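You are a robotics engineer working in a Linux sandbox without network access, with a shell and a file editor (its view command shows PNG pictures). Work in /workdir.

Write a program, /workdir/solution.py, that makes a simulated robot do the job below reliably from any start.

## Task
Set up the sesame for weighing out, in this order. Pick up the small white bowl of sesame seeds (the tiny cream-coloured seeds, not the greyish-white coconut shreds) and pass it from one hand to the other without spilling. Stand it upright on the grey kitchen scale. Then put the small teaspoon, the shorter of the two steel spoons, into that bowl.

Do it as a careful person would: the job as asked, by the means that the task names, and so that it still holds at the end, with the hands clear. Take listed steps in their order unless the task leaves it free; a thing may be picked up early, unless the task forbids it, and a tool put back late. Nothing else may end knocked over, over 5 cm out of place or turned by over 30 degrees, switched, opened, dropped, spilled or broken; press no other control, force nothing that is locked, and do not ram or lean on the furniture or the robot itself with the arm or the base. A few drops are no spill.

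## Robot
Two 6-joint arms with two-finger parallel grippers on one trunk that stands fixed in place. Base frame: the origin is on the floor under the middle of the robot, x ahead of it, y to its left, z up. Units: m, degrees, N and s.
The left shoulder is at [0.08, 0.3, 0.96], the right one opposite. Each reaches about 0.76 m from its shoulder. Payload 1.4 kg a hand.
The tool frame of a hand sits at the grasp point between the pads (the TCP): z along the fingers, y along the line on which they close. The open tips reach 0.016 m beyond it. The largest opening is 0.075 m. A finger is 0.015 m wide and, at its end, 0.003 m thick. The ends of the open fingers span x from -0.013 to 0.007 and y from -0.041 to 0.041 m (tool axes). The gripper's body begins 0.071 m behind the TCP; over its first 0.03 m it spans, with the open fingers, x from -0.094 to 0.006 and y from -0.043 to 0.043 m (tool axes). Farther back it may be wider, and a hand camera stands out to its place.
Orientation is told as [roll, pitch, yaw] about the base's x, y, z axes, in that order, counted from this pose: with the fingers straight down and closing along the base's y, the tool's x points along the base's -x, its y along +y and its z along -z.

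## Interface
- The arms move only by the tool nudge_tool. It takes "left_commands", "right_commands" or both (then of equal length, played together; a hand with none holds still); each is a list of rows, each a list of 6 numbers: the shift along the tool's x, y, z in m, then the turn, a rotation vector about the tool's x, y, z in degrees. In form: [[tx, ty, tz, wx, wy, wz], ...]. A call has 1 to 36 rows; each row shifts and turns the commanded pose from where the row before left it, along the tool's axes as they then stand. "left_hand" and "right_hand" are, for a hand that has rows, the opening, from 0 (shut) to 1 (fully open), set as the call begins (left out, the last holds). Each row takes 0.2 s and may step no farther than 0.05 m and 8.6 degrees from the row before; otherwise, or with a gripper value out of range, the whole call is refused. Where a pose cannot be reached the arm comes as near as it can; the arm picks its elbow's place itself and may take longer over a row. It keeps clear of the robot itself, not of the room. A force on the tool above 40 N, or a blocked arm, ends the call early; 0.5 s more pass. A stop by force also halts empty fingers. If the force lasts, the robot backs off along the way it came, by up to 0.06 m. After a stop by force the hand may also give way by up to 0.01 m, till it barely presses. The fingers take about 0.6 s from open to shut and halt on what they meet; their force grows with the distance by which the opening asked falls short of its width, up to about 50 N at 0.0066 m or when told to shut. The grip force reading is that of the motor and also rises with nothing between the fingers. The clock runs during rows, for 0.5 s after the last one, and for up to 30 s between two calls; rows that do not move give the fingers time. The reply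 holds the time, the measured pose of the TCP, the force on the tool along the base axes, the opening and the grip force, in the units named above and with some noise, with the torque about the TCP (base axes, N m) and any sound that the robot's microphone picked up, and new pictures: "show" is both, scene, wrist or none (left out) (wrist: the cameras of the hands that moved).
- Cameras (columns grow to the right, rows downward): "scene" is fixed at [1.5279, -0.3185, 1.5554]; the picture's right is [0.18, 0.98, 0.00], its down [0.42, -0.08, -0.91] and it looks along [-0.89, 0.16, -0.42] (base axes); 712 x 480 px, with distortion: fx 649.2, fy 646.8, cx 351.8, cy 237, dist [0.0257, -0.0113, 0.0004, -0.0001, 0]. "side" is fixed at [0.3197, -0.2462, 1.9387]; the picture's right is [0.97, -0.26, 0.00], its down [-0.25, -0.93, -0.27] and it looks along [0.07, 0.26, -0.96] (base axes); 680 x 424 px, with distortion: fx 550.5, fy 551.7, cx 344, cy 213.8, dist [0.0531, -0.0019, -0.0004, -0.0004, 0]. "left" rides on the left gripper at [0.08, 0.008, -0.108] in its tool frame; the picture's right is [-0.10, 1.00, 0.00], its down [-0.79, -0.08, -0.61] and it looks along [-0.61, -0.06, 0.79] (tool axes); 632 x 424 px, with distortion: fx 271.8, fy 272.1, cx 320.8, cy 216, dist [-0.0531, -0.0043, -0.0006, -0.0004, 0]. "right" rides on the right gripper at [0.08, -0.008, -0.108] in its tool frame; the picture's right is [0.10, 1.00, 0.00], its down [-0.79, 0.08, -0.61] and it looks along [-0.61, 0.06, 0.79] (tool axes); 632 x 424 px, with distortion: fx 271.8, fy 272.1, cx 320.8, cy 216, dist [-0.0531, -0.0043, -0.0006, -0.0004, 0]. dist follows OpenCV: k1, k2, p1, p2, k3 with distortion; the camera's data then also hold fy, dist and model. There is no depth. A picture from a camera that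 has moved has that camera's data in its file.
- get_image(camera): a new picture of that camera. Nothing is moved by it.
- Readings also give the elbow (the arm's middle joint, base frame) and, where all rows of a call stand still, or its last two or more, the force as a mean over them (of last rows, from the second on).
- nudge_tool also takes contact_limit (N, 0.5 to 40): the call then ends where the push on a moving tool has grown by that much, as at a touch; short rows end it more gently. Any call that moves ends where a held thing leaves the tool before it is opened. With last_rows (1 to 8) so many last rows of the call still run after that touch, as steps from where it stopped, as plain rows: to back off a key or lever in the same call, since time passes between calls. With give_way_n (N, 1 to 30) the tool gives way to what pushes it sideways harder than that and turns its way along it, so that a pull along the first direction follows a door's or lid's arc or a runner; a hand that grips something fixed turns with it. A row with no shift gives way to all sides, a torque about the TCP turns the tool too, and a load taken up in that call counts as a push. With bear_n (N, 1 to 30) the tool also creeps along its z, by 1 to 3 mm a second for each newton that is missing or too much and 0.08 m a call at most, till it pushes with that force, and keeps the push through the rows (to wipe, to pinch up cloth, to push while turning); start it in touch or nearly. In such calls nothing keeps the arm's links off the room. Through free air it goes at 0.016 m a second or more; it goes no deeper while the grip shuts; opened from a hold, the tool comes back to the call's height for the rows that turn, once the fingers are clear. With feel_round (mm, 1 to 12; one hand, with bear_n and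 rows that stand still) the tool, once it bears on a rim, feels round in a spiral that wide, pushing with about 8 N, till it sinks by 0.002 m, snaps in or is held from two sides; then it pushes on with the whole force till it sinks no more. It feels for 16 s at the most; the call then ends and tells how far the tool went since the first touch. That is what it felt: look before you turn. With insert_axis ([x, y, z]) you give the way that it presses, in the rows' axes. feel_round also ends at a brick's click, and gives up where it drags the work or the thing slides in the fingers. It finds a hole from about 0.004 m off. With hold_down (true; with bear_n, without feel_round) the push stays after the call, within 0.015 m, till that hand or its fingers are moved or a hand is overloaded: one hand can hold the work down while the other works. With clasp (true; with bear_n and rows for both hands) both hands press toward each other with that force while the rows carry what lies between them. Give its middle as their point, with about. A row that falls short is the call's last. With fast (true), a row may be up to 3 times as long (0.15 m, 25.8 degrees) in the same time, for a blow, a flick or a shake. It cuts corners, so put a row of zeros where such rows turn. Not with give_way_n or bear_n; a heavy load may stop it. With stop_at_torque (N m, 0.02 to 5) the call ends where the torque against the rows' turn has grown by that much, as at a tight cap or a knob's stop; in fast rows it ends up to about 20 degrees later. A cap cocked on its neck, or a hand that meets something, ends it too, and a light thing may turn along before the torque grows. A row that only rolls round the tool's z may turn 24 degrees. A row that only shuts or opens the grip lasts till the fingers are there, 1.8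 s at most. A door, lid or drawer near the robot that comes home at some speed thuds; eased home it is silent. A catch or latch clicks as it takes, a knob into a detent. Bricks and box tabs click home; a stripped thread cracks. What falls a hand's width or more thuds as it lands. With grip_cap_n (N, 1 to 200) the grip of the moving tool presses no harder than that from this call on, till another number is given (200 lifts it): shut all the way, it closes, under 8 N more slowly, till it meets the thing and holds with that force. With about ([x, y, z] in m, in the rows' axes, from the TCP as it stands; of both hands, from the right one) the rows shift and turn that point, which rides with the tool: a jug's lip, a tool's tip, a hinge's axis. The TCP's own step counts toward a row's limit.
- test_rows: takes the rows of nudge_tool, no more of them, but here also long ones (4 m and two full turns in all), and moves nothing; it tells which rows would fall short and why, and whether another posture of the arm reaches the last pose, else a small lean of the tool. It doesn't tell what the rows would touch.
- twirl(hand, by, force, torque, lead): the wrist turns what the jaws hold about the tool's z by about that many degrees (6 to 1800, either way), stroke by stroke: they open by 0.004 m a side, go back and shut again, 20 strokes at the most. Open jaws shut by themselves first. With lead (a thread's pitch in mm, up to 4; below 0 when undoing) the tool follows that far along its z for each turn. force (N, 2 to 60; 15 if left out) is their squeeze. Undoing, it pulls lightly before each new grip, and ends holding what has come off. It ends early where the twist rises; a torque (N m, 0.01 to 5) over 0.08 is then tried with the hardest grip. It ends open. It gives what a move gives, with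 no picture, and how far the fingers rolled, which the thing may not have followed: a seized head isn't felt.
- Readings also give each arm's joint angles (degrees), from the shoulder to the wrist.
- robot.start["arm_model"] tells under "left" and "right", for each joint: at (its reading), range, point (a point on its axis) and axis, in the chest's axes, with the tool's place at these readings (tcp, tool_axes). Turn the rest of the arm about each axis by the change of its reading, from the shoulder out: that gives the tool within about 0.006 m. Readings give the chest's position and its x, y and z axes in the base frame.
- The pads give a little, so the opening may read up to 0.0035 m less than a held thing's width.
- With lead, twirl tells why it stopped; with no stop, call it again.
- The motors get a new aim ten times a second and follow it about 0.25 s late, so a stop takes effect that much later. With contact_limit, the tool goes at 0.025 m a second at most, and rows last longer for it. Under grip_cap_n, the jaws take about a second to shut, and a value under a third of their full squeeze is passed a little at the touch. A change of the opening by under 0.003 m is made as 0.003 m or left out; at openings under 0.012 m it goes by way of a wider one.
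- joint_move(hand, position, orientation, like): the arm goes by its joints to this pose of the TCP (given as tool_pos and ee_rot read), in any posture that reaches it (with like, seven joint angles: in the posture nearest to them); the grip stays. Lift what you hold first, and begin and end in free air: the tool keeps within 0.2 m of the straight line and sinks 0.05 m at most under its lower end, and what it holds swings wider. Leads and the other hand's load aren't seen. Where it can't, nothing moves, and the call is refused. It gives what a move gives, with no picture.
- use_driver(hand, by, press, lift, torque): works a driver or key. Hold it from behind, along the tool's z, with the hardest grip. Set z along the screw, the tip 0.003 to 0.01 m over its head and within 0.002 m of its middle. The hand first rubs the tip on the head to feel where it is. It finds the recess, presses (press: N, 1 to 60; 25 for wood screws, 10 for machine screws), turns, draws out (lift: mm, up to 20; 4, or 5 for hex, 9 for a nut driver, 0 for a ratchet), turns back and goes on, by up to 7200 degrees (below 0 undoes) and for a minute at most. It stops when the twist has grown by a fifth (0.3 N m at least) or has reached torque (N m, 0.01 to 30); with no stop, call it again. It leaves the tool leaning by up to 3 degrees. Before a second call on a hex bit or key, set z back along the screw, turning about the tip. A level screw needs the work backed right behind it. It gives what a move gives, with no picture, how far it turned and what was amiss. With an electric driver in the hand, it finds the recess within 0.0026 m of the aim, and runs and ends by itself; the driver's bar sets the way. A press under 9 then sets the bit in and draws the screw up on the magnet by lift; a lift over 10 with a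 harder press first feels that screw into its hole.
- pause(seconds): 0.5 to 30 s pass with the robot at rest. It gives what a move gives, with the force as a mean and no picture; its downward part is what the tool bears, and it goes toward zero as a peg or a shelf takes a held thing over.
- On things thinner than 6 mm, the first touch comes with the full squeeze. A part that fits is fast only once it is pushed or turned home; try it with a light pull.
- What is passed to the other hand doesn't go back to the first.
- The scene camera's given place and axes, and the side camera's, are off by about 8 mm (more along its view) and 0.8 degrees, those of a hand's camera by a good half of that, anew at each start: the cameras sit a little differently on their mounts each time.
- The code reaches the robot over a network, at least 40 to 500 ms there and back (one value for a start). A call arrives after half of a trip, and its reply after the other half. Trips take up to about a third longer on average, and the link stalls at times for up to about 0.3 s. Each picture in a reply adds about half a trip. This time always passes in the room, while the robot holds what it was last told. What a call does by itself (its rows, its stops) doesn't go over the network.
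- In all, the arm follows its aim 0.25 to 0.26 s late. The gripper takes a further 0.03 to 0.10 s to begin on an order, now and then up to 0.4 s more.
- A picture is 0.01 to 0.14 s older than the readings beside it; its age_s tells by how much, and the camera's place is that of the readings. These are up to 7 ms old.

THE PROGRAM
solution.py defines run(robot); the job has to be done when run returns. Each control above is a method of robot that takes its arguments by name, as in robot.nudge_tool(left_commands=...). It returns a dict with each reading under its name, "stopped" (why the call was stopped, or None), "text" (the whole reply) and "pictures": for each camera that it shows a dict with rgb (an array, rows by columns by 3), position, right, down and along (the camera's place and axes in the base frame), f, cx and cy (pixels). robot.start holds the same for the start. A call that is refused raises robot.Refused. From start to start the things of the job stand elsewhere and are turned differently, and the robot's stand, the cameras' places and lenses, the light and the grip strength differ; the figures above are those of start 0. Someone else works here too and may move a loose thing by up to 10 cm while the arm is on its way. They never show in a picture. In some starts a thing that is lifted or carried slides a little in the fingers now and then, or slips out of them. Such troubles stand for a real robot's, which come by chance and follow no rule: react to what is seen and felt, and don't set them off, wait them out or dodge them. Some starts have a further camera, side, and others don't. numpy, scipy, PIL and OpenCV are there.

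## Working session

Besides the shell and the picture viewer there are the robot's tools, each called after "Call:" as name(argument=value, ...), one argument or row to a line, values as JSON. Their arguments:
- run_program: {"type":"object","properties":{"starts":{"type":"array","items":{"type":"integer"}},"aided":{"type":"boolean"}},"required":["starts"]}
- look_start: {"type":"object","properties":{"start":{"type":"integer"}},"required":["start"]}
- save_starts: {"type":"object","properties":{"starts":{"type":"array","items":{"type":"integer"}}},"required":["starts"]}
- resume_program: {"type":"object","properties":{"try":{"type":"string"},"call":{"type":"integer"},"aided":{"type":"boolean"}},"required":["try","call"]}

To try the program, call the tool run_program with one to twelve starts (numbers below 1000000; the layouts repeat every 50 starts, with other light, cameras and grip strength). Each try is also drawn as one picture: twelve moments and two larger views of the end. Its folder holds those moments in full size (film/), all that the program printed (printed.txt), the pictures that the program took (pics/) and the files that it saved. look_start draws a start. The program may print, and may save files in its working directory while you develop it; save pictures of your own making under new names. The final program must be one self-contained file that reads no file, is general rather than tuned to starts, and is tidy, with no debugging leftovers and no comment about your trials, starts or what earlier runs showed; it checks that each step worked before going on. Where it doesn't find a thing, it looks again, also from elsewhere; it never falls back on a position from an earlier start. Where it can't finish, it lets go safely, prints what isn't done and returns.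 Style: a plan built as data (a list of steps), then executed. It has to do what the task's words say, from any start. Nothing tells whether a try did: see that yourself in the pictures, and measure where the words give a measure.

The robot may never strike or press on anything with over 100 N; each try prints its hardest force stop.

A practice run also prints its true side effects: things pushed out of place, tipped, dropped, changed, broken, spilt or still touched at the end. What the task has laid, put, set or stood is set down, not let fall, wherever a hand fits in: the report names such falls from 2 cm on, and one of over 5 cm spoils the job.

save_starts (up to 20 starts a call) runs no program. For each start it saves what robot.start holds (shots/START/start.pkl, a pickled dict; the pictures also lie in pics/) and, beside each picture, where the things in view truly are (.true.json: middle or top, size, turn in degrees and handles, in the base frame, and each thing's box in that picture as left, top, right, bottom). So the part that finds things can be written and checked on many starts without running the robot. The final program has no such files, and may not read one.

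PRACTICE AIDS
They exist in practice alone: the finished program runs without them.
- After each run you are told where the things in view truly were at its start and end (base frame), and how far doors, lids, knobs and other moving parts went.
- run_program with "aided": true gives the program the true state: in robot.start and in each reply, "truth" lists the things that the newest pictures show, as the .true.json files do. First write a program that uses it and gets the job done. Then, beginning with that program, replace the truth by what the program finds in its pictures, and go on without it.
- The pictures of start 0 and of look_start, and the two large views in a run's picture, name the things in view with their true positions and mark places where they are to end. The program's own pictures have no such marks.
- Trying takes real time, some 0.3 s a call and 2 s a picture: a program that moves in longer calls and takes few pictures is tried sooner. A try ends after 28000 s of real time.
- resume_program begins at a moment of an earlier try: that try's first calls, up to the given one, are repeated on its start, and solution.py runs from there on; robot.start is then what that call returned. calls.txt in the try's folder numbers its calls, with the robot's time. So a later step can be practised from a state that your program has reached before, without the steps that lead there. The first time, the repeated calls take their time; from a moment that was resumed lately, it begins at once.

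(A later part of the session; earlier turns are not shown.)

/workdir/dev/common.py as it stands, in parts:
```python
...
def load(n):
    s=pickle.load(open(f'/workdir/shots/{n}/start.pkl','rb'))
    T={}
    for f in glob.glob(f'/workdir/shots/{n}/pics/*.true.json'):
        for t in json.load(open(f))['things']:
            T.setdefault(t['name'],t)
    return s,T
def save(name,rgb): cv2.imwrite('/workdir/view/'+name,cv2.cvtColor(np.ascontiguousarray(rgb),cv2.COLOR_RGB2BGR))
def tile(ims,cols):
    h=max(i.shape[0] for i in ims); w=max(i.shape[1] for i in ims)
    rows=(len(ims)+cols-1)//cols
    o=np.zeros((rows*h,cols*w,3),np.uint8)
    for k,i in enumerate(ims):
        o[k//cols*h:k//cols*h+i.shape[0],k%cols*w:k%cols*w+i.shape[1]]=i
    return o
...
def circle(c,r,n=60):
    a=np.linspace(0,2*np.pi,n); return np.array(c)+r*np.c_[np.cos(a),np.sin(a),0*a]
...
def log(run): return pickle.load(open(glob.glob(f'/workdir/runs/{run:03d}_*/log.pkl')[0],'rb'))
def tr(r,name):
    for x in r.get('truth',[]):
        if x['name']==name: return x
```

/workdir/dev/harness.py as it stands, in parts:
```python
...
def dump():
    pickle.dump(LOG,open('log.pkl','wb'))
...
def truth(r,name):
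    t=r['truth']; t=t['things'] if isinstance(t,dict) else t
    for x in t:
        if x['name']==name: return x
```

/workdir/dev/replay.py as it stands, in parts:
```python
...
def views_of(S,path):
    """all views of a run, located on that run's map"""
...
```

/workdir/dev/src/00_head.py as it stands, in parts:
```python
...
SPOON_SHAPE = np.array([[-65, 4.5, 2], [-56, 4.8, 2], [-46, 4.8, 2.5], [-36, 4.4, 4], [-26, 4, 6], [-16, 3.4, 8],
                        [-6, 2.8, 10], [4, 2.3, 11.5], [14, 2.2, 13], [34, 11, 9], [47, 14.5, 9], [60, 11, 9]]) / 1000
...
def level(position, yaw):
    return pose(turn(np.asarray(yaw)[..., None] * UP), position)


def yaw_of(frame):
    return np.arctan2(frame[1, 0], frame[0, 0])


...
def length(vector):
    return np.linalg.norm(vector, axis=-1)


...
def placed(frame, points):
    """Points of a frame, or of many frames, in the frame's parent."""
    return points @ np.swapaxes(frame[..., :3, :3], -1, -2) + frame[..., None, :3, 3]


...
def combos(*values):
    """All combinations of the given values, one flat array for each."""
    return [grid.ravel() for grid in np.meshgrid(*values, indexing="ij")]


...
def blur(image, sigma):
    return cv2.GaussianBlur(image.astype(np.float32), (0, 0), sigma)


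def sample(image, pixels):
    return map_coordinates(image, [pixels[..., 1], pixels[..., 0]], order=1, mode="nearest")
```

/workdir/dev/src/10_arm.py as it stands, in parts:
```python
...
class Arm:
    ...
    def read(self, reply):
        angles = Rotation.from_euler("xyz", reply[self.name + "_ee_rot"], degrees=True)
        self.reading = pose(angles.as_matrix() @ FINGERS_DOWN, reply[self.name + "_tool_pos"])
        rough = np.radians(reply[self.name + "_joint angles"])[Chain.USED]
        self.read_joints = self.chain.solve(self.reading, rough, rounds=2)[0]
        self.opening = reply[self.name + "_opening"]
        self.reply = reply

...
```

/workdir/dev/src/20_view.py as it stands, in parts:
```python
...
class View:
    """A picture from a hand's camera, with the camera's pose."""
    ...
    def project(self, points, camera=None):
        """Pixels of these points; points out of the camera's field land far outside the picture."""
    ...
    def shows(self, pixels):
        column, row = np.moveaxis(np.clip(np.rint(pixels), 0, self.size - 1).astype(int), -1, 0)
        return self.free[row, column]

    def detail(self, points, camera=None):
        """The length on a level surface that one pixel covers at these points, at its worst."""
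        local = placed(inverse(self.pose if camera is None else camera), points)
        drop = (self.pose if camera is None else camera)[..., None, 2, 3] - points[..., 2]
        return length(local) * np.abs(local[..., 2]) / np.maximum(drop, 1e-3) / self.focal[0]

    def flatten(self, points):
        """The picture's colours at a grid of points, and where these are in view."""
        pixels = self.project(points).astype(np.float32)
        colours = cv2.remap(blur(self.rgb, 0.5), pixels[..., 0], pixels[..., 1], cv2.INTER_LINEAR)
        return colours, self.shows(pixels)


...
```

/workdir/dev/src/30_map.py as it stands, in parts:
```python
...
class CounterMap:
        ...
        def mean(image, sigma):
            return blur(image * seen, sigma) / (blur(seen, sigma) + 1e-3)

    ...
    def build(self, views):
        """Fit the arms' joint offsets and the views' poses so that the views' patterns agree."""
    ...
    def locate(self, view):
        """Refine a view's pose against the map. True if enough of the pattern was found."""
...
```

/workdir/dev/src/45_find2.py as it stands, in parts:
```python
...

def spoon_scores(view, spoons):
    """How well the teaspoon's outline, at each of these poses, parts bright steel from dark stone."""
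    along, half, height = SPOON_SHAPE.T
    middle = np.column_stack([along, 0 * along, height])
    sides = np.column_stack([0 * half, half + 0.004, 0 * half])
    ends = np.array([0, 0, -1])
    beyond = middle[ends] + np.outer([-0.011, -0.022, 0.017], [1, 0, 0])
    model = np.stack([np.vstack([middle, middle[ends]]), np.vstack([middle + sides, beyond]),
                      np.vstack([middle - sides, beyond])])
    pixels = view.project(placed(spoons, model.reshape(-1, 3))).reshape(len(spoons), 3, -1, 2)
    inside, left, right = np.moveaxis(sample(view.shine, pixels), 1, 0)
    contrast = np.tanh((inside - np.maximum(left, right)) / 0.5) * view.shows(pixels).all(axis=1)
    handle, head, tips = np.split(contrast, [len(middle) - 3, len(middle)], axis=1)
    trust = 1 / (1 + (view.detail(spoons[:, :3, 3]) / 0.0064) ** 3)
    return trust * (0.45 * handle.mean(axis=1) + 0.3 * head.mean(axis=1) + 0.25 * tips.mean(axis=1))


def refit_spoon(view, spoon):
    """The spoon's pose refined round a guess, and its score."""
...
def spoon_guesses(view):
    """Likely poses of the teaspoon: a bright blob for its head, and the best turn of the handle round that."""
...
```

```bash
cd /workdir; cat dev/replay.py dev/lib.py dev/pics.py dev/crops.py dev/nt.sh dev/mk2.sh dev/ed.py; ls runs; cat dev/dbg.py
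```

```text
"""replay a logged run through the current code (no robot): returns job; hooks may be installed before"""
from common import *; import lib,time
np.set_printoptions(precision=4,suppress=True,linewidth=190)
class End(Exception): pass
def views_of(S,path):
    """all views of a run, located on that run's map"""
    L=pickle.load(open(path+'/log.pkl','rb')); cal=pickle.load(open(path+'/cal.pkl','rb'))
    rb=lib.Stub(L[0]['r']); arms={h:S.Arm(rb,h) for h in S.HANDS}; M=S.CounterMap(); M.pattern,M.known=cal['map']
    for h,a in arms.items(): a.offsets,a.eye=cal[h]
    out={}
    for i,e in enumerate(L):
        if e['tag'] in('nudge','pause'):
            for a in arms.values(): a.read(e['r'])
        if e['tag']=='image':
            h=e['args']['camera']; v=S.View(e['r']['pictures'][h],arms[h]); m=arms['left' if h=='right' else 'right']
            v.hide(*S.arm_balls(m,m.joints,m.opening,cargo=False)); v.truth={t['name']:t for t in e['r'].get('truth',[])}; v.tools={k:a.pose for k,a in arms.items()}
            out[i]=v
    return out,M,L
import glob,types,sys
import common
def build(extra=''):
    src=''.join(open(f).read() for f in sorted(glob.glob('/workdir/dev/src/*.py')))+extra
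    m=types.ModuleType('sol'); sys.modules['sol']=m; exec(compile(src,'sol','exec'),m.__dict__); return m
class Stub:
    def __init__(s,start): s.start=start
from common import *; import sys
L=pickle.load(open(f'/workdir/runs/{sys.argv[1]}/log.pkl','rb')); ims=[]
for i in map(int,sys.argv[2:]):
    im=np.array(list(L[i]['r']['pictures'].values())[0]['rgb']).copy(); cv2.putText(im,str(i),(5,415),0,.8,(255,255,0),2); ims.append(im)
save('a.png',tile(ims,2))
"""crops.py run calls... : crops round the sesame bowl"""
from common import *; import sys
def crop(r,label,size=300):
    cam,p=list(r['pictures'].items())[0]; T=tr(r,'sesame bowl'); im=np.array(p['rgb'])
    if T is None: return np.zeros((size,size,3),np.uint8)
    uv=proj(p,circle(np.array(T['centre'])+[0,0,.02],.08)); uv=uv[np.isfinite(uv).all(1)]
    c=(uv.min(0)+uv.max(0))/2; h=(uv.max(0)-uv.min(0)).max()/2; s=size/(2*h)
    o=cv2.warpAffine(im,np.array([[s,0,size/2-s*c[0]],[0,s,size/2-s*c[1]]]),(size,size),flags=cv2.INTER_CUBIC)
    cv2.putText(o,f"{label}{cam[0]} t{T['tilt']}",(3,14),0,.5,(255,255,0),1); return o
if __name__=='__main__':
    ims=[]
    for spec in sys.argv[1:]:
        run,calls=spec.split(':'); L=pickle.load(open(f'/workdir/runs/{run}/log.pkl','rb'))
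        idx=[i for i,e in enumerate(L) if e['r'].get('pictures') and int(calls.split('-')[0])<=i<=int(calls.split('-')[1])] if '-' in calls else map(int,calls.split(','))
        ims+=[crop(L[i]['r'],str(i)) for i in idx]
    save('a.png',tile(ims,5))
#!/bin/bash
# nt.sh run [from] [to] : condensed notes
awk -F'[][]' -v a=${2:-0} -v b=${3:-9999} '$2>=a && $2<=b' /workdir/runs/$1/notes.txt | grep -v '      took' | sed -e 's/array(//g; s/  */ /g; s/,z\[0.9, 0.91[48]\]//g; s/\[ /[/g; s/ \]/]/g' | cut -c1-230
#!/bin/bash
cd /workdir/dev; cat src/*.py "$@" > ../solution.py; if grep -nE '^\s*while ' ../solution.py; then echo "WHILE LOOP!"; fi
def sub(f,a,b):
    p='/workdir/dev/src/'+f; s=open(p).read(); assert s.count(a)==1,(f,a,s.count(a)); open(p,'w').write(s.replace(a,b))
def between(f,a,b,new):
    p='/workdir/dev/src/'+f; s=open(p).read(); i=s.index(a); j=s.index(b,i) if b else len(s); open(p,'w').write(s[:i]+new+s[j:])
J='60_job.py'
003_start5
004_start6
005_start6
006_start7
007_start0
007_start1
007_start10
007_start2
007_start3
007_start4
007_start8
007_start9
008_start0
008_start10
009_start1
009_start2
009_start3
009_start4
009_start5
009_start6
010_start6
011_start6
012_start6
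013_start6
014_start6
015_start4
015_start5
015_start6
015_start9
016_start11
016_start12
016_start13
016_start14
016_start15
016_start16
016_start17
016_start7


import traceback,faulthandler,sys,pickle,time
faulthandler.dump_traceback_later(1800,exit=True,file=sys.__stderr__)
np.set_printoptions(precision=4,suppress=True,linewidth=200)
TIMELINE=False; LOG=[]; NOTES=[]; CALLS=[0]
def say(*a): NOTES.append(f'[{CALLS[0]}] '+' '.join(str(x) for x in a))
class Spy:
    def __init__(s,robot): s.robot=robot; s.start=robot.start; s.Refused=robot.Refused; s.truth={}; s.t=0; s.note(s.start,'start',{})
    def note(s,r,name,a):
        LOG.append(dict(tag=name,r=r,args=a)); CALLS[0]=len(LOG)-1; s.t=r.get('time_s',s.t)
        s.fresh={t['name']:t for t in r.get('truth',[]) or []} if r.get('pictures') else {}
        s.truth.update(s.fresh)
        if r.get('stopped'): print('STOPPED',CALLS[0],r['stopped']); say('STOPPED',r['stopped'])
        if 'sound' in r.get('text','') or 'heard' in r.get('text',''): say('TEXT',[l for l in r['text'].splitlines() if 'sound' in l or 'heard' in l])
        return r
    def nudge_tool(s,**a):
        if TIMELINE and JOB and JOB[0].mapped and not JOB[0].standing and (JOB[0].bowl_hand or a.get('left_hand')==0 or a.get('right_hand')==0):
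            r=s.note(s.robot.nudge_tool(**a,show='wrist'),'nudge',a); say('   truth',things(s)[:60]); return r
        return s.note(s.robot.nudge_tool(**a),'nudge',a)
    def get_image(s,**a): return s.note(s.robot.get_image(**a),'image',a)
    def pause(s,**a): return s.note(s.robot.pause(**a),'pause',a)
def state(a): return f'{a.name[0]} p={a.pose[:3,3]} q={np.round(np.degrees(a.joints)).astype(int)} F={a.reply[a.name+"_contact_force"]} o={a.opening}'
def things(spy):
    return ' '.join(f"{k.split()[-1]}={t['centre']},y{t.get('yaw')},t{t.get('tilt')},z{t.get('foot_top_z')}" for k,t in spy.fresh.items() if k in('sesame bowl','teaspoon','kitchen scale'))
def wrap(cls,name,after):
    f=getattr(cls,name)
    def g(s,*a,**k):
        try: r=f(s,*a,**k)
        except Trouble as t: say(name,'TROUBLE',t); raise
        after(s,r,*a,**k); return r
    setattr(cls,name,g)
def err(a,goal): d=difference(goal,a.pose); return f'err={np.round(d[:3]*1e3,1)} {np.round(np.degrees(d[3:]),1)}'
wrap(Arm,'settle',lambda s,r,goal,*a:say('settle',state(s),err(s,goal)))
wrap(Arm,'glide',lambda s,r,*g,**k:say('glide',state(s),err(s,g[-1])))
wrap(Arm,'grip',lambda s,r,o:say('grip',o,state(s)))
wrap(Job,'travel',lambda s,r,a,*x:say('travel',state(a)))
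wrap(Job,'look',lambda s,v,a:say('look',a.name,LAST.get('locate'),'drift',np.round(a.drift[:3]*1e3,1),np.round(np.degrees(a.drift[3:]),1),things(a.robot)))
wrap(Job,'see_bowl',lambda s,r,v:say('see_bowl',r,LAST.get('share'),s.places['bowl'][:3,3],'tilt',np.round(np.degrees(s.places['bowl'][:2,2]),1)))
wrap(Job,'note',lambda s,r,n,f:say('note',n,None if f is None else (f[:3,3],round(np.degrees(yaw_of(f))))))
wrap(Job,'pick_spoon',lambda s,r:say('spoon grasp z',inverse(s.spoon_hand.held)[:3,2]))
LAST={}
wrap(CounterMap,'locate',lambda s,r,v:LAST.update(locate=r))
_fr=fit_rim
def fit_rim(*a):
    r=_fr(*a); LAST['share']=round(float(r[1]),2); return r
wrap(Job,'see_spoon',lambda s,r,v:say('see_spoon',round(float(refit_spoon(v,r)[1]),2)))
_sib=spoon_in_bowl
def spoon_in_bowl(v,r):
    x=_sib(v,r); say('spoon_in_bowl',round(float(x),2)); return x
def staged(step):
    act=step.act
    def g(job):
        JOB[:]=[job]; say('=====',step.words,'t',job.arms[0].robot.t); t=time.time()
        try: act(job)
        except Exception as e: say('RAISED',repr(e),traceback.format_exc().splitlines()[-6:-1] if not isinstance(e,Trouble) else ''); raise
        say('      took',round(time.time()-t,1))
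    step.act=g
JOB=[]
for step in PLAN: staged(step)
plain_run=run
def run(robot):
    try: plain_run(Spy(robot))
    finally:
        open('notes.txt','w').write('\n'.join(NOTES)+'\n'); pickle.dump(LOG,open('log.pkl','wb'))
        if JOB: pickle.dump({a.name:(a.offsets,a.eye) for a in JOB[0].arms}|{'map':(JOB[0].map.pattern,JOB[0].map.known)},open('cal.pkl','wb'))
```

```bash
cd /workdir/dev; ./nt.sh 016_start15 85 135 | head -70; python pics.py 016_start15 95 97 114 120 2>&1 | tail -2; cat common.py | head -60; cat t26.py
```

```text
[85] look left True drift [-0. 1.1 -2.5] [0.4 0.1 -0.2] bowl=[0.473, -0.145, 0.943],y-137.0,t0,z[0.918, 0.967] scale=[0.47, -0.144, 0.909],y-92.0,t0 teaspoon=[0.47, 0.083, 0.907],y78.0,t0
[85] see_bowl True 0.99 [0.4714 -0.1453 0.9665] tilt [0. 0.]
[85] ===== pick up the teaspoon t 211.8
[86] travel r p=[0.3675 -0.3837 1.1137] q=[-15 -1 76 75 90 0] F=[1.1, -0.1, -0.9] o=0.028
[87] travel l p=[0.4715 0.0999 0.968] q=[20 42 50 84 60 -81] F=[-0.4, -0.2, 1.1] o=0.075
[89] look left True drift [1.6 0.3 0.1] [0.1 -0.1 -0.1] bowl=[0.473, -0.145, 0.943],y-137.0,t0,z[0.918, 0.967] scale=[0.47, -0.144, 0.909],y-92.0,t0 teaspoon=[0.419, 0.115, 0.907],y86.0,t13,z[0.897, 0.918]
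[89] note spoon ([0.4169, 0.1111, 0.9]), 89)
[89] see_spoon TROUBLE the teaspoon has moved
[89] RAISED Trouble('the teaspoon has moved') 
[91] ===== pick up the teaspoon t 227.4
[92] travel l p=[0.4167 0.1297 0.9657] q=[19 21 83 66 62 -69] F=[8.3, -1.8, 2.5] o=0.075
[94] look left True drift [1. 0.3 -0.3] [0. -0.1 -0.1] bowl=[0.473, -0.145, 0.943],y-137.0,t0,z[0.918, 0.967] scale=[0.47, -0.144, 0.909],y-92.0,t0 teaspoon=[0.419, 0.115, 0.907],y86.0,t13,z[0.897, 0.918]
[94] note spoon ([0.4161, 0.1148, 0.9]), 88)
[94] see_spoon 0.85
[95] glide l p=[0.4165 0.095 0.9372] q=[24 23 87 58 63 -64] F=[0.0, -0.2, 2.4] o=0.0204 err=[-0.9 -0.9 -0.1] [-0.1 -0. -0.3]
[97] look left True drift [1.6 2.8 0.3] [0.2 -0.1 0.3] bowl=[0.473, -0.145, 0.943],y-137.0,t0,z[0.918, 0.967] scale=[0.47, -0.144, 0.909],y-92.0,t0 teaspoon=[0.419, 0.115, 0.907],y86.0,t13,z[0.897, 0.918]
[98] glide l p=[0.4159 0.0943 0.9184] q=[25 24 90 54 63 -64] F=[-0.3, 0.4, 2.0] o=0.0204 err=[-0.3 -0.2 -1.3] [-0.3 -0.1 -0.3]
[98] settle l p=[0.4159 0.0943 0.9184] q=[25 24 90 54 63 -64] F=[-0.3, 0.4, 2.0] o=0.0204 err=[-0.3 -0.2 -1.3] [-0.3 -0.1 -0.3]
[99] grip 0.0 l p=[0.4162 0.0941 0.9183] q=[25 24 90 54 63 -64] F=[0.8, 0.0, 2.9] o=0.0056
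[101] RAISED Trouble('the left hand holds nothing') 
[103] ===== find the teaspoon t 248.0
[104] STOPPED stopped in row 1 (left hand): the held thing left the tool; the commanded pose is now the measured one
[104] travel TROUBLE the left arm was stopped: stopped in row 1 (left hand): the held thing left the tool; the commanded pose is now the measured one
[104] RAISED Trouble('the left arm was stopped: stopped in row 1 (left hand): the held thing left the tool; the commanded pose is now the measured one') 
[106] ===== find the teaspoon t 251.6
[107] travel l p=[0.3692 0.3832 1.1142] q=[-15 0 75 76 90 0] F=[-1.0, -2.5, -3.9] o=0.0
[108] travel l p=[0.3732 0.0505 1.0785] q=[59 15 81 68 130 -77] F=[-0.8, 1.3, 1.4] o=0.0748
[110] look left True drift [0.1 0.4 -2.2] [0.3 -0.1 0.1] bowl=[0.473, -0.145, 0.943],y-137.0,t0,z[0.918, 0.967] scale=[0.47, -0.144, 0.909],y-92.0,t0 teaspoon=[0.453, 0.071, 0.907],y-6.0,t5,z[0.899, 0.915]
[110] note spoon ([0.4528, 0.0691, 0.9]), -7)
[110] ===== pick up the teaspoon t 268.4
[111] travel l p=[0.3686 0.3825 1.1148] q=[-15 0 75 76 90 0] F=[2.1, -0.9, -0.6] o=0.0748
[112] travel r p=[0.429 0.072 0.9645] q=[52 44 52 61 123 52] F=[-2.7, -6.4, -1.4] o=0.0748
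[114] look right True drift [2.2 -1.9 -2.9] [-0.6 0.1 -0.1] bowl=[0.473, -0.145, 0.943],y-137.0,t0,z[0.918, 0.967] scale=[0.47, -0.144, 0.909],y-92.0,t0 teaspoon=[0.453, 0.071, 0.907],y-6.0,t5,z[0.899, 0.915]
[114] note spoon ([0.4438, 0.0704, 0.9]), 173)
[114] see_spoon TROUBLE the teaspoon has moved
[114] RAISED Trouble('the teaspoon has moved') 
[116] ===== pick up the teaspoon t 289.3
[117] travel r p=[0.3695 -0.3822 1.1094] q=[-15 0 76 75 90 0] F=[3.0, -0.6, 3.1] o=0.0748
[118] travel l p=[0.4252 0.075 0.9656] q=[34 19 88 47 103 24] F=[-4.3, 3.2, -1.7] o=0.0748
[120] look left True drift [0.8 1.1 -0.7] [0.1 -0. 0.] bowl=[0.473, -0.145, 0.943],y-137.0,t0,z[0.918, 0.967] scale=[0.47, -0.144, 0.909],y-92.0,t0 teaspoon=[0.453, 0.071, 0.907],y-6.0,t5,z[0.899, 0.915]
[120] note spoon ([0.4521, 0.0691, 0.9]), -7)
[120] see_spoon TROUBLE the teaspoon has moved
[120] RAISED Trouble('the teaspoon has moved') 
[122] ===== pick up the teaspoon t 305.7
[123] travel l p=[0.3708 0.3818 1.1148] q=[-15 1 74 76 90 0] F=[0.4, -1.2, -2.5] o=0.0748
[124] travel r p=[0.4276 0.0723 0.9673] q=[52 43 52 61 123 52] F=[0.9, -0.2, 0.9] o=0.0748
[126] look right True drift [2.1 -1.8 -3.1] [-0.5 0.1 -0.] bowl=[0.473, -0.145, 0.943],y-137.0,t0,z[0.918, 0.967] scale=[0.47, -0.144, 0.909],y-92.0,t0 teaspoon=[0.453, 0.071, 0.907],y-6.0,t5,z[0.899, 0.915]
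[126] note spoon ([0.443 , 0.0705, 0.9]), 172)
[126] see_spoon TROUBLE the teaspoon has moved
[126] RAISED Trouble('the teaspoon has moved') 
[128] ===== pick up the teaspoon t 321.6
[129] travel r p=[0.3702 -0.382 1.1112] q=[-15 0 76 75 90 0] F=[3.2, -0.6, 1.4] o=0.0748
[130] travel l p=[0.424 0.0749 0.9654] q=[34 18 89 46 103 24] F=[1.5, -0.8, 2.0] o=0.0748
[132] look left True drift [1. 1.5 -0.8] [0. 0. -0.] bowl=[0.473, -0.145, 0.943],y-137.0,t0,z[0.918, 0.967] scale=[0.47, -0.144, 0.909],y-92.0,t0 teaspoon=[0.453, 0.071, 0.907],y-6.0,t5,z[0.899, 0.915]
[132] note spoon ([0.4517, 0.0694, 0.9]), -6)
[132] see_spoon TROUBLE the teaspoon has moved
[132] RAISED Trouble('the teaspoon has moved') 
[134] ===== pick up the teaspoon t 338.1
[135] travel l p=[0.3696 0.3825 1.1157] q=[-15 0 74 76 90 0] F=[-0.8, -0.3, -2.6] o=0.0748
                ~~~~~~~~~~~~~~~~~~~~~~~~~~~~~~~~~~~~^^^
IndexError: list index out of range
import pickle, json, glob, os, numpy as np, cv2
def load(n):
    s=pickle.load(open(f'/workdir/shots/{n}/start.pkl','rb'))
    T={}
    for f in glob.glob(f'/workdir/shots/{n}/pics/*.true.json'):
        for t in json.load(open(f))['things']:
            T.setdefault(t['name'],t)
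    return s,T
def save(name,rgb): cv2.imwrite('/workdir/view/'+name,cv2.cvtColor(np.ascontiguousarray(rgb),cv2.COLOR_RGB2BGR))
def tile(ims,cols):
    h=max(i.shape[0] for i in ims); w=max(i.shape[1] for i in ims)
    rows=(len(ims)+cols-1)//cols
    o=np.zeros((rows*h,cols*w,3),np.uint8)
    for k,i in enumerate(ims):
        o[k//cols*h:k//cols*h+i.shape[0],k%cols*w:k%cols*w+i.shape[1]]=i
    return o
from kin import *
def camT(p):
    R=np.c_[p['right'],p['down'],p['along']]; U,_,V=np.linalg.svd(R)
    return pose(U@V,p['position'])
def camK(p): return np.array([[p['f'],0,p['cx']],[0,p.get('fy',p['f']),p['cy']],[0,0,1.]]),np.array(p.get('dist',np.zeros(5)),float)
def proj(p,X,T=None):
    T=camT(p) if T is None else T; K,D=camK(p)
    Xc=(np.atleast_2d(X)-T[:3,3])@T[:3,:3]
    x=Xc[:,:2]/np.maximum(Xc[:,2:],1e-3); r2=(x**2).sum(1,keepdims=True)
    u=x*(1+D[0]*r2+D[1]*r2**2)+np.c_[2*D[2]*x[:,0]*x[:,1]+D[3]*(r2[:,0]+2*x[:,0]**2),D[2]*(r2[:,0]+2*x[:,1]**2)+2*D[3]*x[:,0]*x[:,1]]
    u=u*[K[0,0],K[1,1]]+K[:2,2]
    u[(r2[:,0]>3.2)|(Xc[:,2]<1e-3)]=np.nan
    return u
def circle(c,r,n=60):
    a=np.linspace(0,2*np.pi,n); return np.array(c)+r*np.c_[np.cos(a),np.sin(a),0*a]
def rect(t,z):
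    c=np.array(t['centre']);a=np.radians(t['yaw']);u=np.array([np.cos(a),np.sin(a),0]);v=np.array([-u[1],u[0],0]);c[2]=z
    P=[c+u*t['size'][0]/2*i+v*t['size'][1]/2*j for i,j in((1,1),(1,-1),(-1,-1),(-1,1),(1,1))]
    return np.vstack([np.linspace(P[i],P[i+1],15) for i in range(4)])
def draw(im,uv,col=(0,255,0),s=1):
    for u in uv:
        if np.isfinite(u).all() and abs(u).max()<5000: cv2.circle(im,(int(round((u[0]+.5)*s-.5)),int(round((u[1]+.5)*s-.5))),1 if s>1 else 0,col,-1)
def log(run): return pickle.load(open(glob.glob(f'/workdir/runs/{run:03d}_*/log.pkl')[0],'rb'))
def tr(r,name):
    for x in r.get('truth',[]):
        if x['name']==name: return x
from scene import *
S=lib.build()
for p in RUNS+sorted(glob.glob('/workdir/runs/009_*'))[4:]:
    arms,M,views,T=scene(S,p); t=time.time(); f=S.find_spoon(views)
    print(p[-10:],np.round((f[:2,3]-T['teaspoon']['centre'][:2])*1e3),round(np.degrees(S.yaw_of(f))-T['teaspoon']['yaw']),round(time.time()-t,1),S.find_scale(views) is not None)
```

```bash
cd /workdir/dev; python pics.py 016_start15 94 97 114 120
```

```text
(no output)
```

View /workdir/view/a.png

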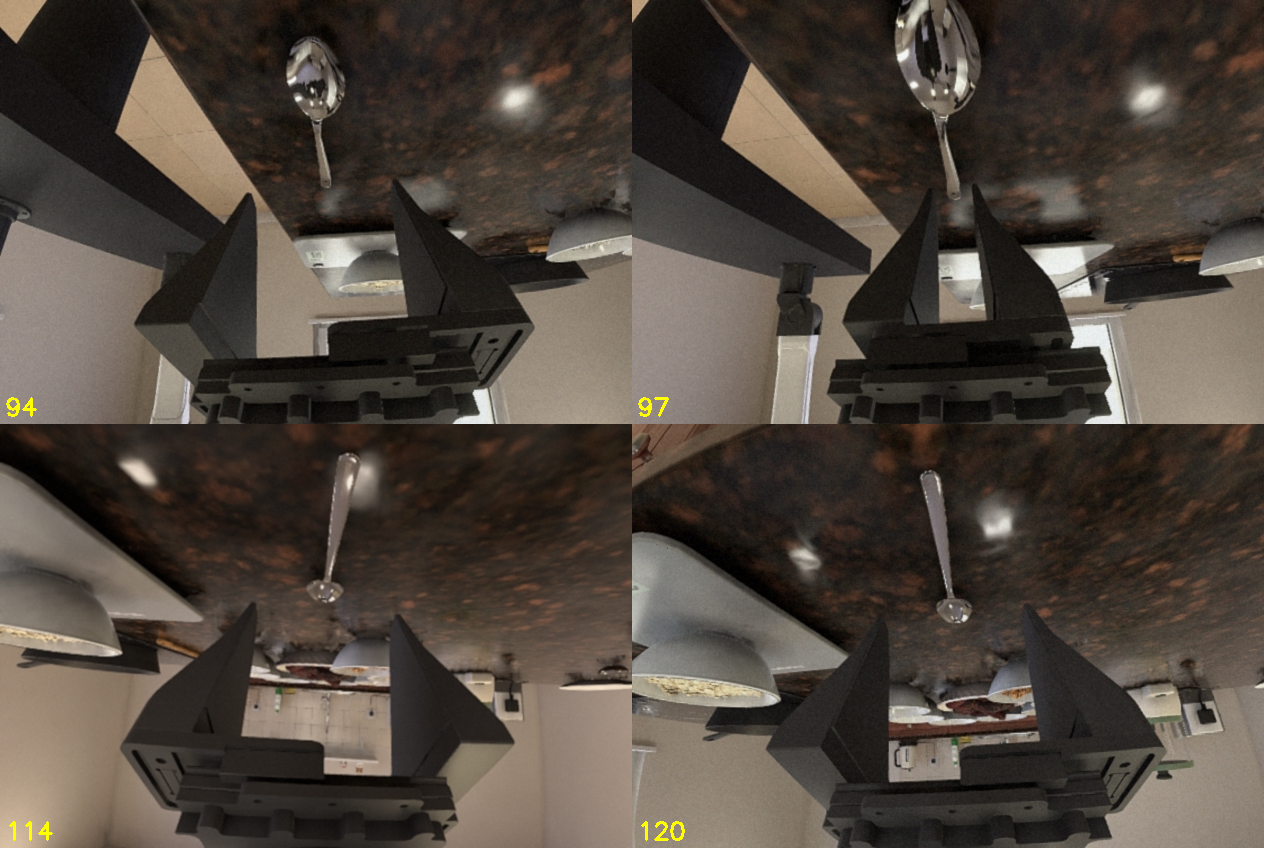

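```bash
cd /workdir/dev; cat > t32.py <<'EOF'
"""collect located views with the spoon lying on the counter"""
from replay import *
import sys
from multiprocessing import Pool
S=lib.build()
def one(p):
    try: V,M,L=views_of(S,p)
    except Exception as e: return []
    out=[]
    for i,v in V.items():
        t=v.truth.get('teaspoon')
        if t is None or t['centre'][2]>0.912: continue
        if not M.locate(v): continue
        sp=S.level([*t['centre'][:2],0.9],np.radians(t['yaw']))
        px=v.project(S.placed(sp,np.array([[-.06,0,0],[0,0,0],[.06,0,0]])))
        if v.shows(px).mean()<.9: continue
        # map frame offset through scale: use search
        d=dict(run=p.split('/')[-1],call=i,rgb=v.rgb,pose=v.pose,free=v.free,focal=v.focal,centre=v.centre,distortion=v.distortion,size=v.size,truth=sp,tilt=t.get('tilt'),opening=v.opening)
        out.append(d)
    return out
if __name__=='__main__':
    ps=[p for p in sorted(glob.glob('/workdir/runs/*')) if os.path.exists(p+'/cal.pkl') and p.split('/')[-1][:3] in('009','015','016','008')]
    with Pool(4) as P: R=sum(P.map(one,ps),[])
    pickle.dump(R,open('spoonviews.pkl','wb')); print(len(ps),len(R))
EOF
nproc; time timeout 550 python t32.py
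```

```text
2
20 166
real	1m57.887s
user	3m37.439s
sys	0m9.845s
```

```bash
cd /workdir/dev; cat > t33.py <<'EOF'
from replay import *
import sys
def mkview(S,d):
    v=S.View.__new__(S.View)
    for k in('rgb','pose','free','focal','centre','distortion','size','opening'): setattr(v,k,d[k])
    v.shine=np.log(S.blur(v.rgb[...,2],0.8)+15); return v
def evaluate(S,show=True):
    R=pickle.load(open('spoonviews.pkl','rb')); rows=[]
    for d in R:
        v=mkview(S,d); t=d['truth']
        det=v.detail(t[None,:3,3])[0]
        if det>0.004: continue
        def best(t):
            dx,dy=S.combos(np.arange(-.024,.025,.002),np.arange(-.024,.025,.002))
            c=t@S.level(np.c_[dx,dy,0*dx],0*dx); g=c[S.spoon_scores(v,c).argmax()]
            return S.refit_spoon(v,g)
        a,sa=best(t); b,sb=best(t@S.level([0,0,0],np.pi))
        rows.append((d['run'],d['call'],det,d['opening'],sa,sb,d['tilt']))
    return rows
if __name__=='__main__':
    S=lib.build(); rows=evaluate(S)
    rows.sort(key=lambda r:r[4]-r[5])
    print(len(rows))
    for r in rows[:30]: print(r[0],r[1],'det %.4f open %.3f true %.2f flip %.2f'%r[2:6],r[6])
EOF
time timeout 550 python t33.py
```

```text
166
009_start6 89 det 0.0011 open 0.028 true 0.56 flip 0.84 0
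016_start7 88 det 0.0014 open 0.020 true 0.64 flip 0.81 0
015_start6 97 det 0.0013 open 0.020 true 0.67 flip 0.82 13
016_start17 89 det 0.0015 open 0.020 true 0.66 flip 0.80 0
016_start15 114 det 0.0012 open 0.075 true 0.76 flip 0.88 5
015_start9 92 det 0.0013 open 0.020 true 0.61 flip 0.72 0
015_start9 20 det 0.0013 open 0.075 true 0.46 flip 0.56 0
016_start15 150 det 0.0012 open 0.075 true 0.80 flip 0.89 5
016_start15 126 det 0.0012 open 0.075 true 0.79 flip 0.88 5
016_start7 10 det 0.0014 open 0.075 true 0.51 flip 0.58 0
016_start15 138 det 0.0012 open 0.075 true 0.81 flip 0.88 5
016_start15 24 det 0.0023 open 0.075 true 0.71 flip 0.76 0
016_start17 58 det 0.0016 open 0.028 true 0.24 flip 0.28 0
009_start1 90 det 0.0016 open 0.075 true 0.46 flip 0.49 0
016_start15 10 det 0.0014 open 0.075 true 0.66 flip 0.68 0
009_start2 81 det 0.0018 open 0.028 true 0.19 flip 0.20 0
009_start5 93 det 0.0008 open 0.028 true 0.82 flip 0.82 0
009_start2 75 det 0.0018 open 0.028 true 0.21 flip 0.20 0
015_start6 10 det 0.0021 open 0.075 true 0.54 flip 0.53 0
015_start9 55 det 0.0021 open 0.028 true 0.21 flip 0.19 0
009_start6 55 det 0.0019 open 0.029 true 0.08 flip 0.06 0
009_start6 10 det 0.0021 open 0.075 true 0.54 flip 0.52 0
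008_start10 65 det 0.0021 open 0.029 true 0.14 flip 0.11 0
008_start10 61 det 0.0021 open 0.029 true 0.16 flip 0.13 0
009_start3 125 det 0.0009 open 0.028 true 0.82 flip 0.79 13
016_start13 33 det 0.0030 open 0.075 true 0.72 flip 0.67 0
015_start5 20 det 0.0009 open 0.075 true 0.59 flip 0.54 0
015_start9 112 det 0.0009 open 0.074 true 0.67 flip 0.61 0
016_start7 85 det 0.0012 open 0.075 true 0.84 flip 0.78 0
016_start11 13 det 0.0013 open 0.075 true 0.85 flip 0.79 0
real	0m8.422s
user	0m6.990s
sys	0m1.610s
```

```bash
cd /workdir/dev; cat > t34.py <<'EOF'
from t33 import *
S=lib.build(); R=pickle.load(open('spoonviews.pkl','rb'))
want=[('009_start6',89),('016_start7',88),('015_start6',97),('016_start17',89),('016_start15',114),('015_start9',92),('015_start9',20),('016_start7',10),('016_start15',24),('009_start1',90),('016_start15',10),('009_start5',93),('015_start6',10),('009_start3',125),('016_start13',33),('015_start5',20),('015_start9',112),('016_start7',85),('016_start11',13),('016_start15',120),('016_start15',94),('016_start15',110),('016_start17',58),('009_start2',81)]
ims=[]
for d in R:
    if (d['run'],d['call']) not in want: continue
    v=mkview(S,d); t=d['truth']
    dx,dy=S.combos(np.arange(-.024,.025,.002),np.arange(-.024,.025,.002))
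    c=t@S.level(np.c_[dx,dy,0*dx],0*dx); g=c[S.spoon_scores(v,c).argmax()]; a,sa=S.refit_spoon(v,g)
    x,y=np.meshgrid(np.arange(-.1,.1,.0005),np.arange(-.035,.035,.0005))
    z=np.interp(x,S.SPOON_SHAPE[:,0],S.SPOON_SHAPE[:,2])
    col,seen=v.flatten(S.placed(a,np.stack([x,y,z],-1)))
    im=np.clip(col*np.where(seen,1.3,.4)[...,None],0,255).astype(np.uint8)
    for al,h,_ in S.SPOON_SHAPE:
        for s in(-1,1): cv2.circle(im,(int((al+.1)/.0005),int((s*h+.035)/.0005)),1,(0,255,0),-1)
    cv2.putText(im,f"{d['run'][2:]} {d['call']} {sa:.2f}",(2,12),0,.45,(255,255,0),1); ims.append(im)
save('a.png',tile(ims,3))
EOF
python t34.py
```

```text
(no output)
```

View /workdir/view/a.png

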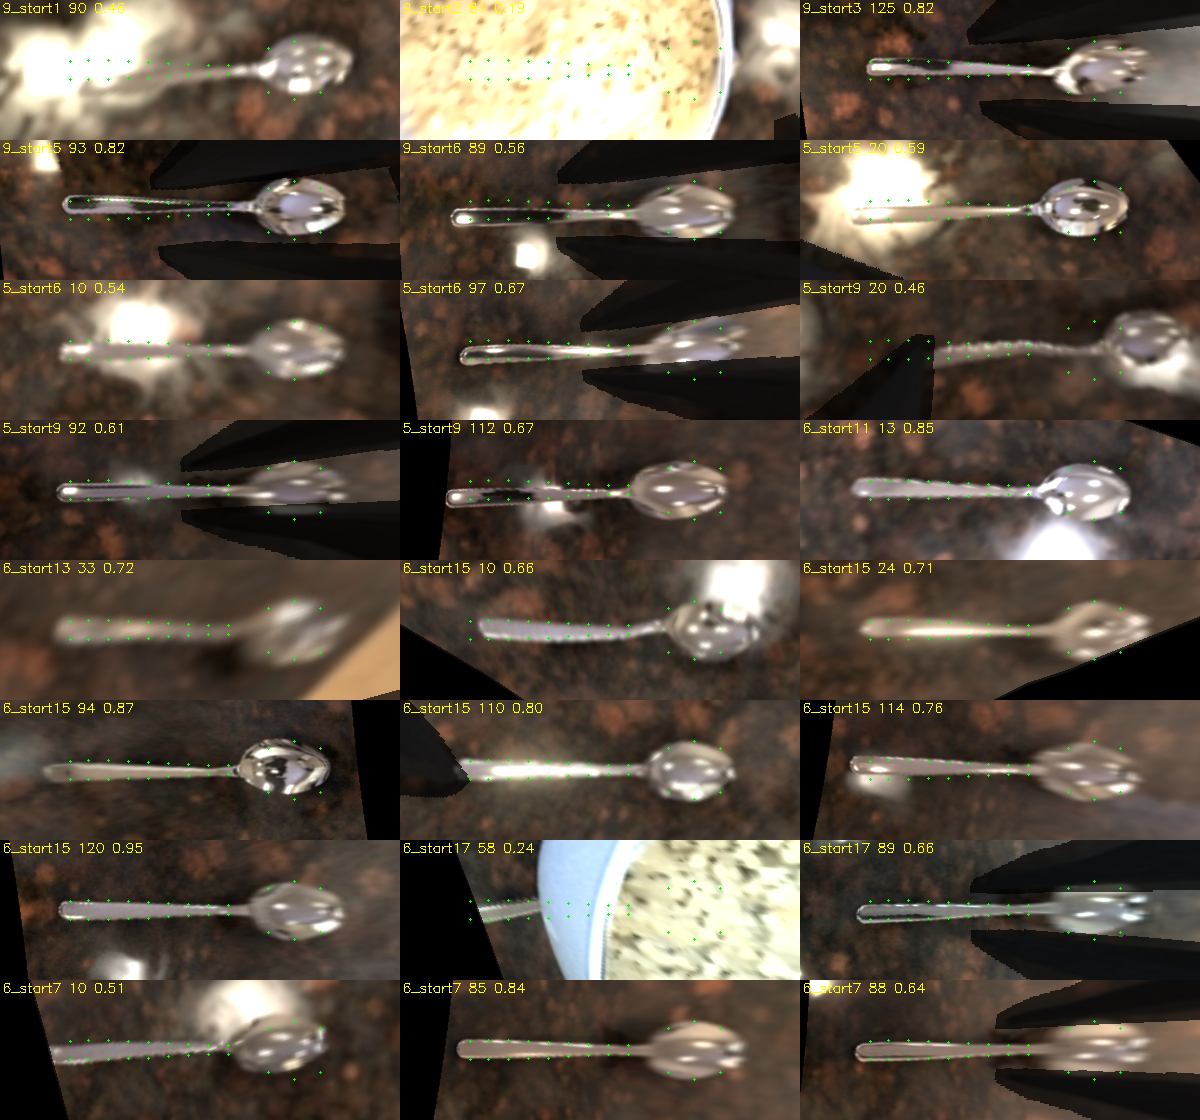

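```bash
cd /workdir/dev; cat > t35.py <<'EOF'
"""collect all located views with open fingers, with the latest true spoon pose"""
from replay import *
from multiprocessing import Pool
S=lib.build()
def one(p):
    try: V,M,L=views_of(S,p)
    except Exception as e: return []
    out=[]; last=None
    for i,e in enumerate(L):
        t=tr(e['r'],'teaspoon')
        if t is not None and e['r'].get('pictures'): last=t
        if i not in V: continue
        v=V[i]
        if v.opening<.07 or last is None: continue
        if not M.locate(v): continue
        sp=S.level([*last['centre'][:2],0.9],np.radians(last['yaw']))
        out.append(dict(run=p.split('/')[-1],call=i,rgb=v.rgb,pose=v.pose,free=v.free,focal=v.focal,centre=v.centre,distortion=v.distortion,size=v.size,truth=sp,tilt=last.get('tilt'),opening=v.opening,lying=last['centre'][2]<.912,fresh='teaspoon' in v.truth))
    return out
if __name__=='__main__':
    ps=[p for p in sorted(glob.glob('/workdir/runs/*')) if os.path.exists(p+'/cal.pkl') and p.split('/')[-1][:3] in('009','015','016','008')]
    with Pool(2) as P: R=sum(P.map(one,ps),[])
    pickle.dump(R,open('allviews.pkl','wb')); print(len(ps),len(R))
EOF
export OMP_NUM_THREADS=1 OPENBLAS_NUM_THREADS=1; time timeout 570 python t35.py
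```

```text
20 332
real	1m34.741s
user	2m48.626s
sys	0m9.049s
```

```bash
cd /workdir/dev; cat > t36.py <<'EOF'
from t33 import *
from multiprocessing import Pool
VAR={}
VAR['old']=''
BASE='''
def spoon_scores(view, spoons):
    along, half, height = SPOON_SHAPE.T
    middle = np.column_stack([along, 0 * along, height])
    across = np.array([0, 1, 0])
    inner, outer = (np.outer(offset, across) for offset in (np.where(half > 0.01, FL * half, 0), half + 0.004))
    ends = np.array([0, 0, -1])
    beyond = middle[ends] + np.outer([-0.011, -0.022, 0.017], [1, 0, 0])
    model = np.stack([np.vstack([middle + inner, middle[ends]]), np.vstack([middle - inner, middle[ends]]),
                      np.vstack([middle + outer, beyond]), np.vstack([middle - outer, beyond])])
    pixels = view.project(placed(spoons, model.reshape(-1, 3))).reshape(len(spoons), 4, -1, 2)
    shine = sample(view.shine, pixels)
    CONTRAST
    contrast = contrast * view.shows(pixels).all(axis=1)
    handle, head, tips = np.split(contrast, [len(middle) - 3, len(middle)], axis=1)
    trust = 1 / (1 + (view.detail(spoons[:, :3, 3]) / 0.0064) ** 3)
    return trust * (0.45 * handle.mean(axis=1) + 0.3 * head.mean(axis=1) + 0.25 * tips.mean(axis=1))
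'''
for fl in(.45,.6):
    VAR[f'mean{fl}']=BASE.replace('FL',str(fl)).replace('CONTRAST','contrast = np.tanh((shine[:, :2].mean(axis=1) - shine[:, 2:].max(axis=1)) / 0.5)')
    VAR[f'min{fl}']=BASE.replace('FL',str(fl)).replace('CONTRAST','contrast = np.tanh((shine[:, :2].min(axis=1) - shine[:, 2:].max(axis=1)) / 0.5)')
    VAR[f'own{fl}']=BASE.replace('FL',str(fl)).replace('CONTRAST','contrast = np.tanh((shine[:, :2] - shine[:, 2:]).min(axis=1) / 0.5)')
def run(name):
    S=lib.build(VAR[name]); R=pickle.load(open('allviews.pkl','rb')); rows=[]
    for d in R:
        v=mkview(S,d); t=d['truth']
        fits=[S.refit_spoon(v,g) for g in S.spoon_guesses(v)]
        good=flip=bad=0
        for f,s in fits:
            dd=S.length(f[:2,3]-t[:2,3]); dy=abs((np.degrees(S.yaw_of(f)-S.yaw_of(t))+180)%360-180)
            if dd<.035 and dy<15 and d['lying']: good=max(good,s)
            elif dd<.04 and dy>165 and d['lying']: flip=max(flip,s)
            elif d['lying'] and (d['fresh'] or True): bad=max(bad,s)
        rows.append((d['run'],d['call'],good,flip,bad,d['fresh']))
    return name,rows
if __name__=='__main__':
    names=sys.argv[1:] or list(VAR)
    with Pool(2) as P:
        for name,rows in P.imap(run,names):
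            pickle.dump(rows,open(f'/tmp/sv_{name}.pkl','wb'))
            g=np.array([r[2] for r in rows]); f=np.array([r[3] for r in rows]); b=np.array([r[4] for r in rows])
            print(name,'good>',[(t,int((g>t).sum())) for t in(.5,.55,.6,.65,.7)],'flipmax',np.sort(f)[-4:].round(2),'flip wins',np.sort(f[f>g])[-4:].round(2),'bad',np.sort(b)[-8:].round(2),flush=True)
EOF
export OMP_NUM_THREADS=1 OPENBLAS_NUM_THREADS=1; time timeout 570 python t36.py old mean0.6 min0.45 min0.6
```

```text
old good> [(0.5, 165), (0.55, 158), (0.6, 155), (0.65, 148), (0.7, 135)] flipmax [0.88 0.88 0.89 0.89] flip wins [0.88 0.88 0.89 0.89] bad [0.63 0.64 0.64 0.64 0.65 0.71 0.73 0.77]
mean0.6 good> [(0.5, 161), (0.55, 157), (0.6, 152), (0.65, 141), (0.7, 127)] flipmax [0.83 0.83 0.84 0.84] flip wins [0.83 0.83 0.84 0.84] bad [0.57 0.59 0.6  0.61 0.61 0.62 0.64 0.7 ]
min0.45 good> [(0.5, 164), (0.55, 157), (0.6, 152), (0.65, 140), (0.7, 125)] flipmax [0.77 0.78 0.78 0.78] flip wins [0.77 0.78 0.78 0.78] bad [0.59 0.59 0.59 0.6  0.61 0.66 0.67 0.71]
min0.6 good> [(0.5, 163), (0.55, 155), (0.6, 150), (0.65, 139), (0.7, 124)] flipmax [0.74 0.75 0.75 0.76] flip wins [0.24 0.3  0.5 ] bad [0.55 0.57 0.59 0.6  0.6  0.62 0.63 0.67]
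real	3m29.385s
user	6m10.266s
sys	0m24.804s
```

```bash
cd /workdir/dev; python - <<'EOF'
s=open('t36.py').read()
s=s.replace("def run(name):","""M=BASE.replace('CONTRAST','contrast = np.tanh((shine[:, :2].min(axis=1) - shine[:, 2:].max(axis=1)) / 0.5)')
W='0.45 * handle.mean(axis=1) + 0.3 * head.mean(axis=1) + 0.25 * tips.mean(axis=1)'
VAR['w1']=M.replace('FL','.6').replace(W,'0.4 * handle.mean(axis=1) + 0.4 * head.mean(axis=1) + 0.2 * tips.mean(axis=1)')
VAR['w2']=M.replace('FL','.65').replace(W,'0.4 * handle.mean(axis=1) + 0.35 * head.mean(axis=1) + 0.25 * tips.mean(axis=1)').replace('/ 0.5)','/ 0.4)')
def run(name):""")
open('t36.py','w').write(s)
EOF
export OMP_NUM_THREADS=1 OPENBLAS_NUM_THREADS=1; time timeout 570 python t36.py w1 w2; python - <<'EOF'
import pickle
for n in('min0.6','w1','w2'):
    rows=pickle.load(open(f'/tmp/sv_{n}.pkl','rb')); print(n)
    for r in sorted(rows,key=lambda r:-r[4])[:6]: print('  bad',r[0],r[1],'%.2f %.2f %.2f'%r[2:5],r[5])
    for r in sorted([r for r in rows if r[3]>.55],key=lambda r:r[2]-r[3])[:6]: print('  flip',r[0],r[1],'%.2f %.2f %.2f'%r[2:5],r[5])
EOF
```

```text
w1 good> [(0.5, 164), (0.55, 159), (0.6, 148), (0.65, 137), (0.7, 126)] flipmax [0.71 0.71 0.72 0.73] flip wins [0.31 0.31 0.49 0.71] bad [0.54 0.56 0.57 0.57 0.62 0.63 0.64 0.64]
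w2 good> [(0.5, 166), (0.55, 159), (0.6, 151), (0.65, 143), (0.7, 131)] flipmax [0.72 0.73 0.73 0.74] flip wins [0.35 0.55] bad [0.57 0.58 0.58 0.58 0.61 0.62 0.66 0.7 ]
min0.6
  bad 016_start15 94 0.84 0.00 0.67 True
  bad 016_start7 81 0.00 0.00 0.63 True
  bad 016_start7 70 0.00 0.00 0.62 True
  bad 008_start0 93 0.95 0.00 0.60 True
  bad 016_start17 37 0.96 0.00 0.60 True
  bad 009_start3 122 0.95 0.58 0.59 True
  flip 016_start15 114 0.75 0.75 0.32 True
  flip 016_start15 126 0.76 0.76 0.30 True
  flip 016_start15 150 0.77 0.75 0.31 True
  flip 016_start15 138 0.79 0.74 0.32 True
  flip 015_start9 10 0.65 0.57 0.27 True
  flip 016_start15 24 0.71 0.57 0.47 True
w1
  bad 016_start7 81 0.00 0.00 0.64 True
  bad 016_start15 94 0.86 0.00 0.64 True
  bad 016_start7 70 0.00 0.00 0.63 True
  bad 008_start0 93 0.95 0.00 0.62 True
  bad 009_start1 37 0.00 0.00 0.57 True
  bad 009_start1 102 0.90 0.00 0.57 True
  flip 016_start15 114 0.69 0.71 0.27 True
  flip 016_start15 126 0.74 0.73 0.26 True
  flip 016_start15 150 0.74 0.72 0.25 True
  flip 016_start15 138 0.75 0.71 0.26 True
  flip 016_start15 33 0.87 0.57 0.38 True
w2
  bad 016_start15 94 0.89 0.00 0.70 True
  bad 008_start0 93 0.98 0.00 0.66 True
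  bad 016_start7 81 0.00 0.00 0.62 True
  bad 016_start7 70 0.00 0.00 0.61 True
  bad 015_start6 20 0.63 0.52 0.58 True
  bad 015_start4 20 0.00 0.00 0.58 True
  flip 016_start15 114 0.80 0.73 0.32 True
  flip 015_start9 10 0.72 0.65 0.31 True
  flip 016_start15 126 0.81 0.74 0.29 True
  flip 016_start15 150 0.80 0.73 0.35 True
  flip 016_start15 138 0.82 0.72 0.30 True
  flip 016_start15 24 0.70 0.59 0.46 True
real	1m44.246s
user	3m11.808s
sys	0m12.579s
```

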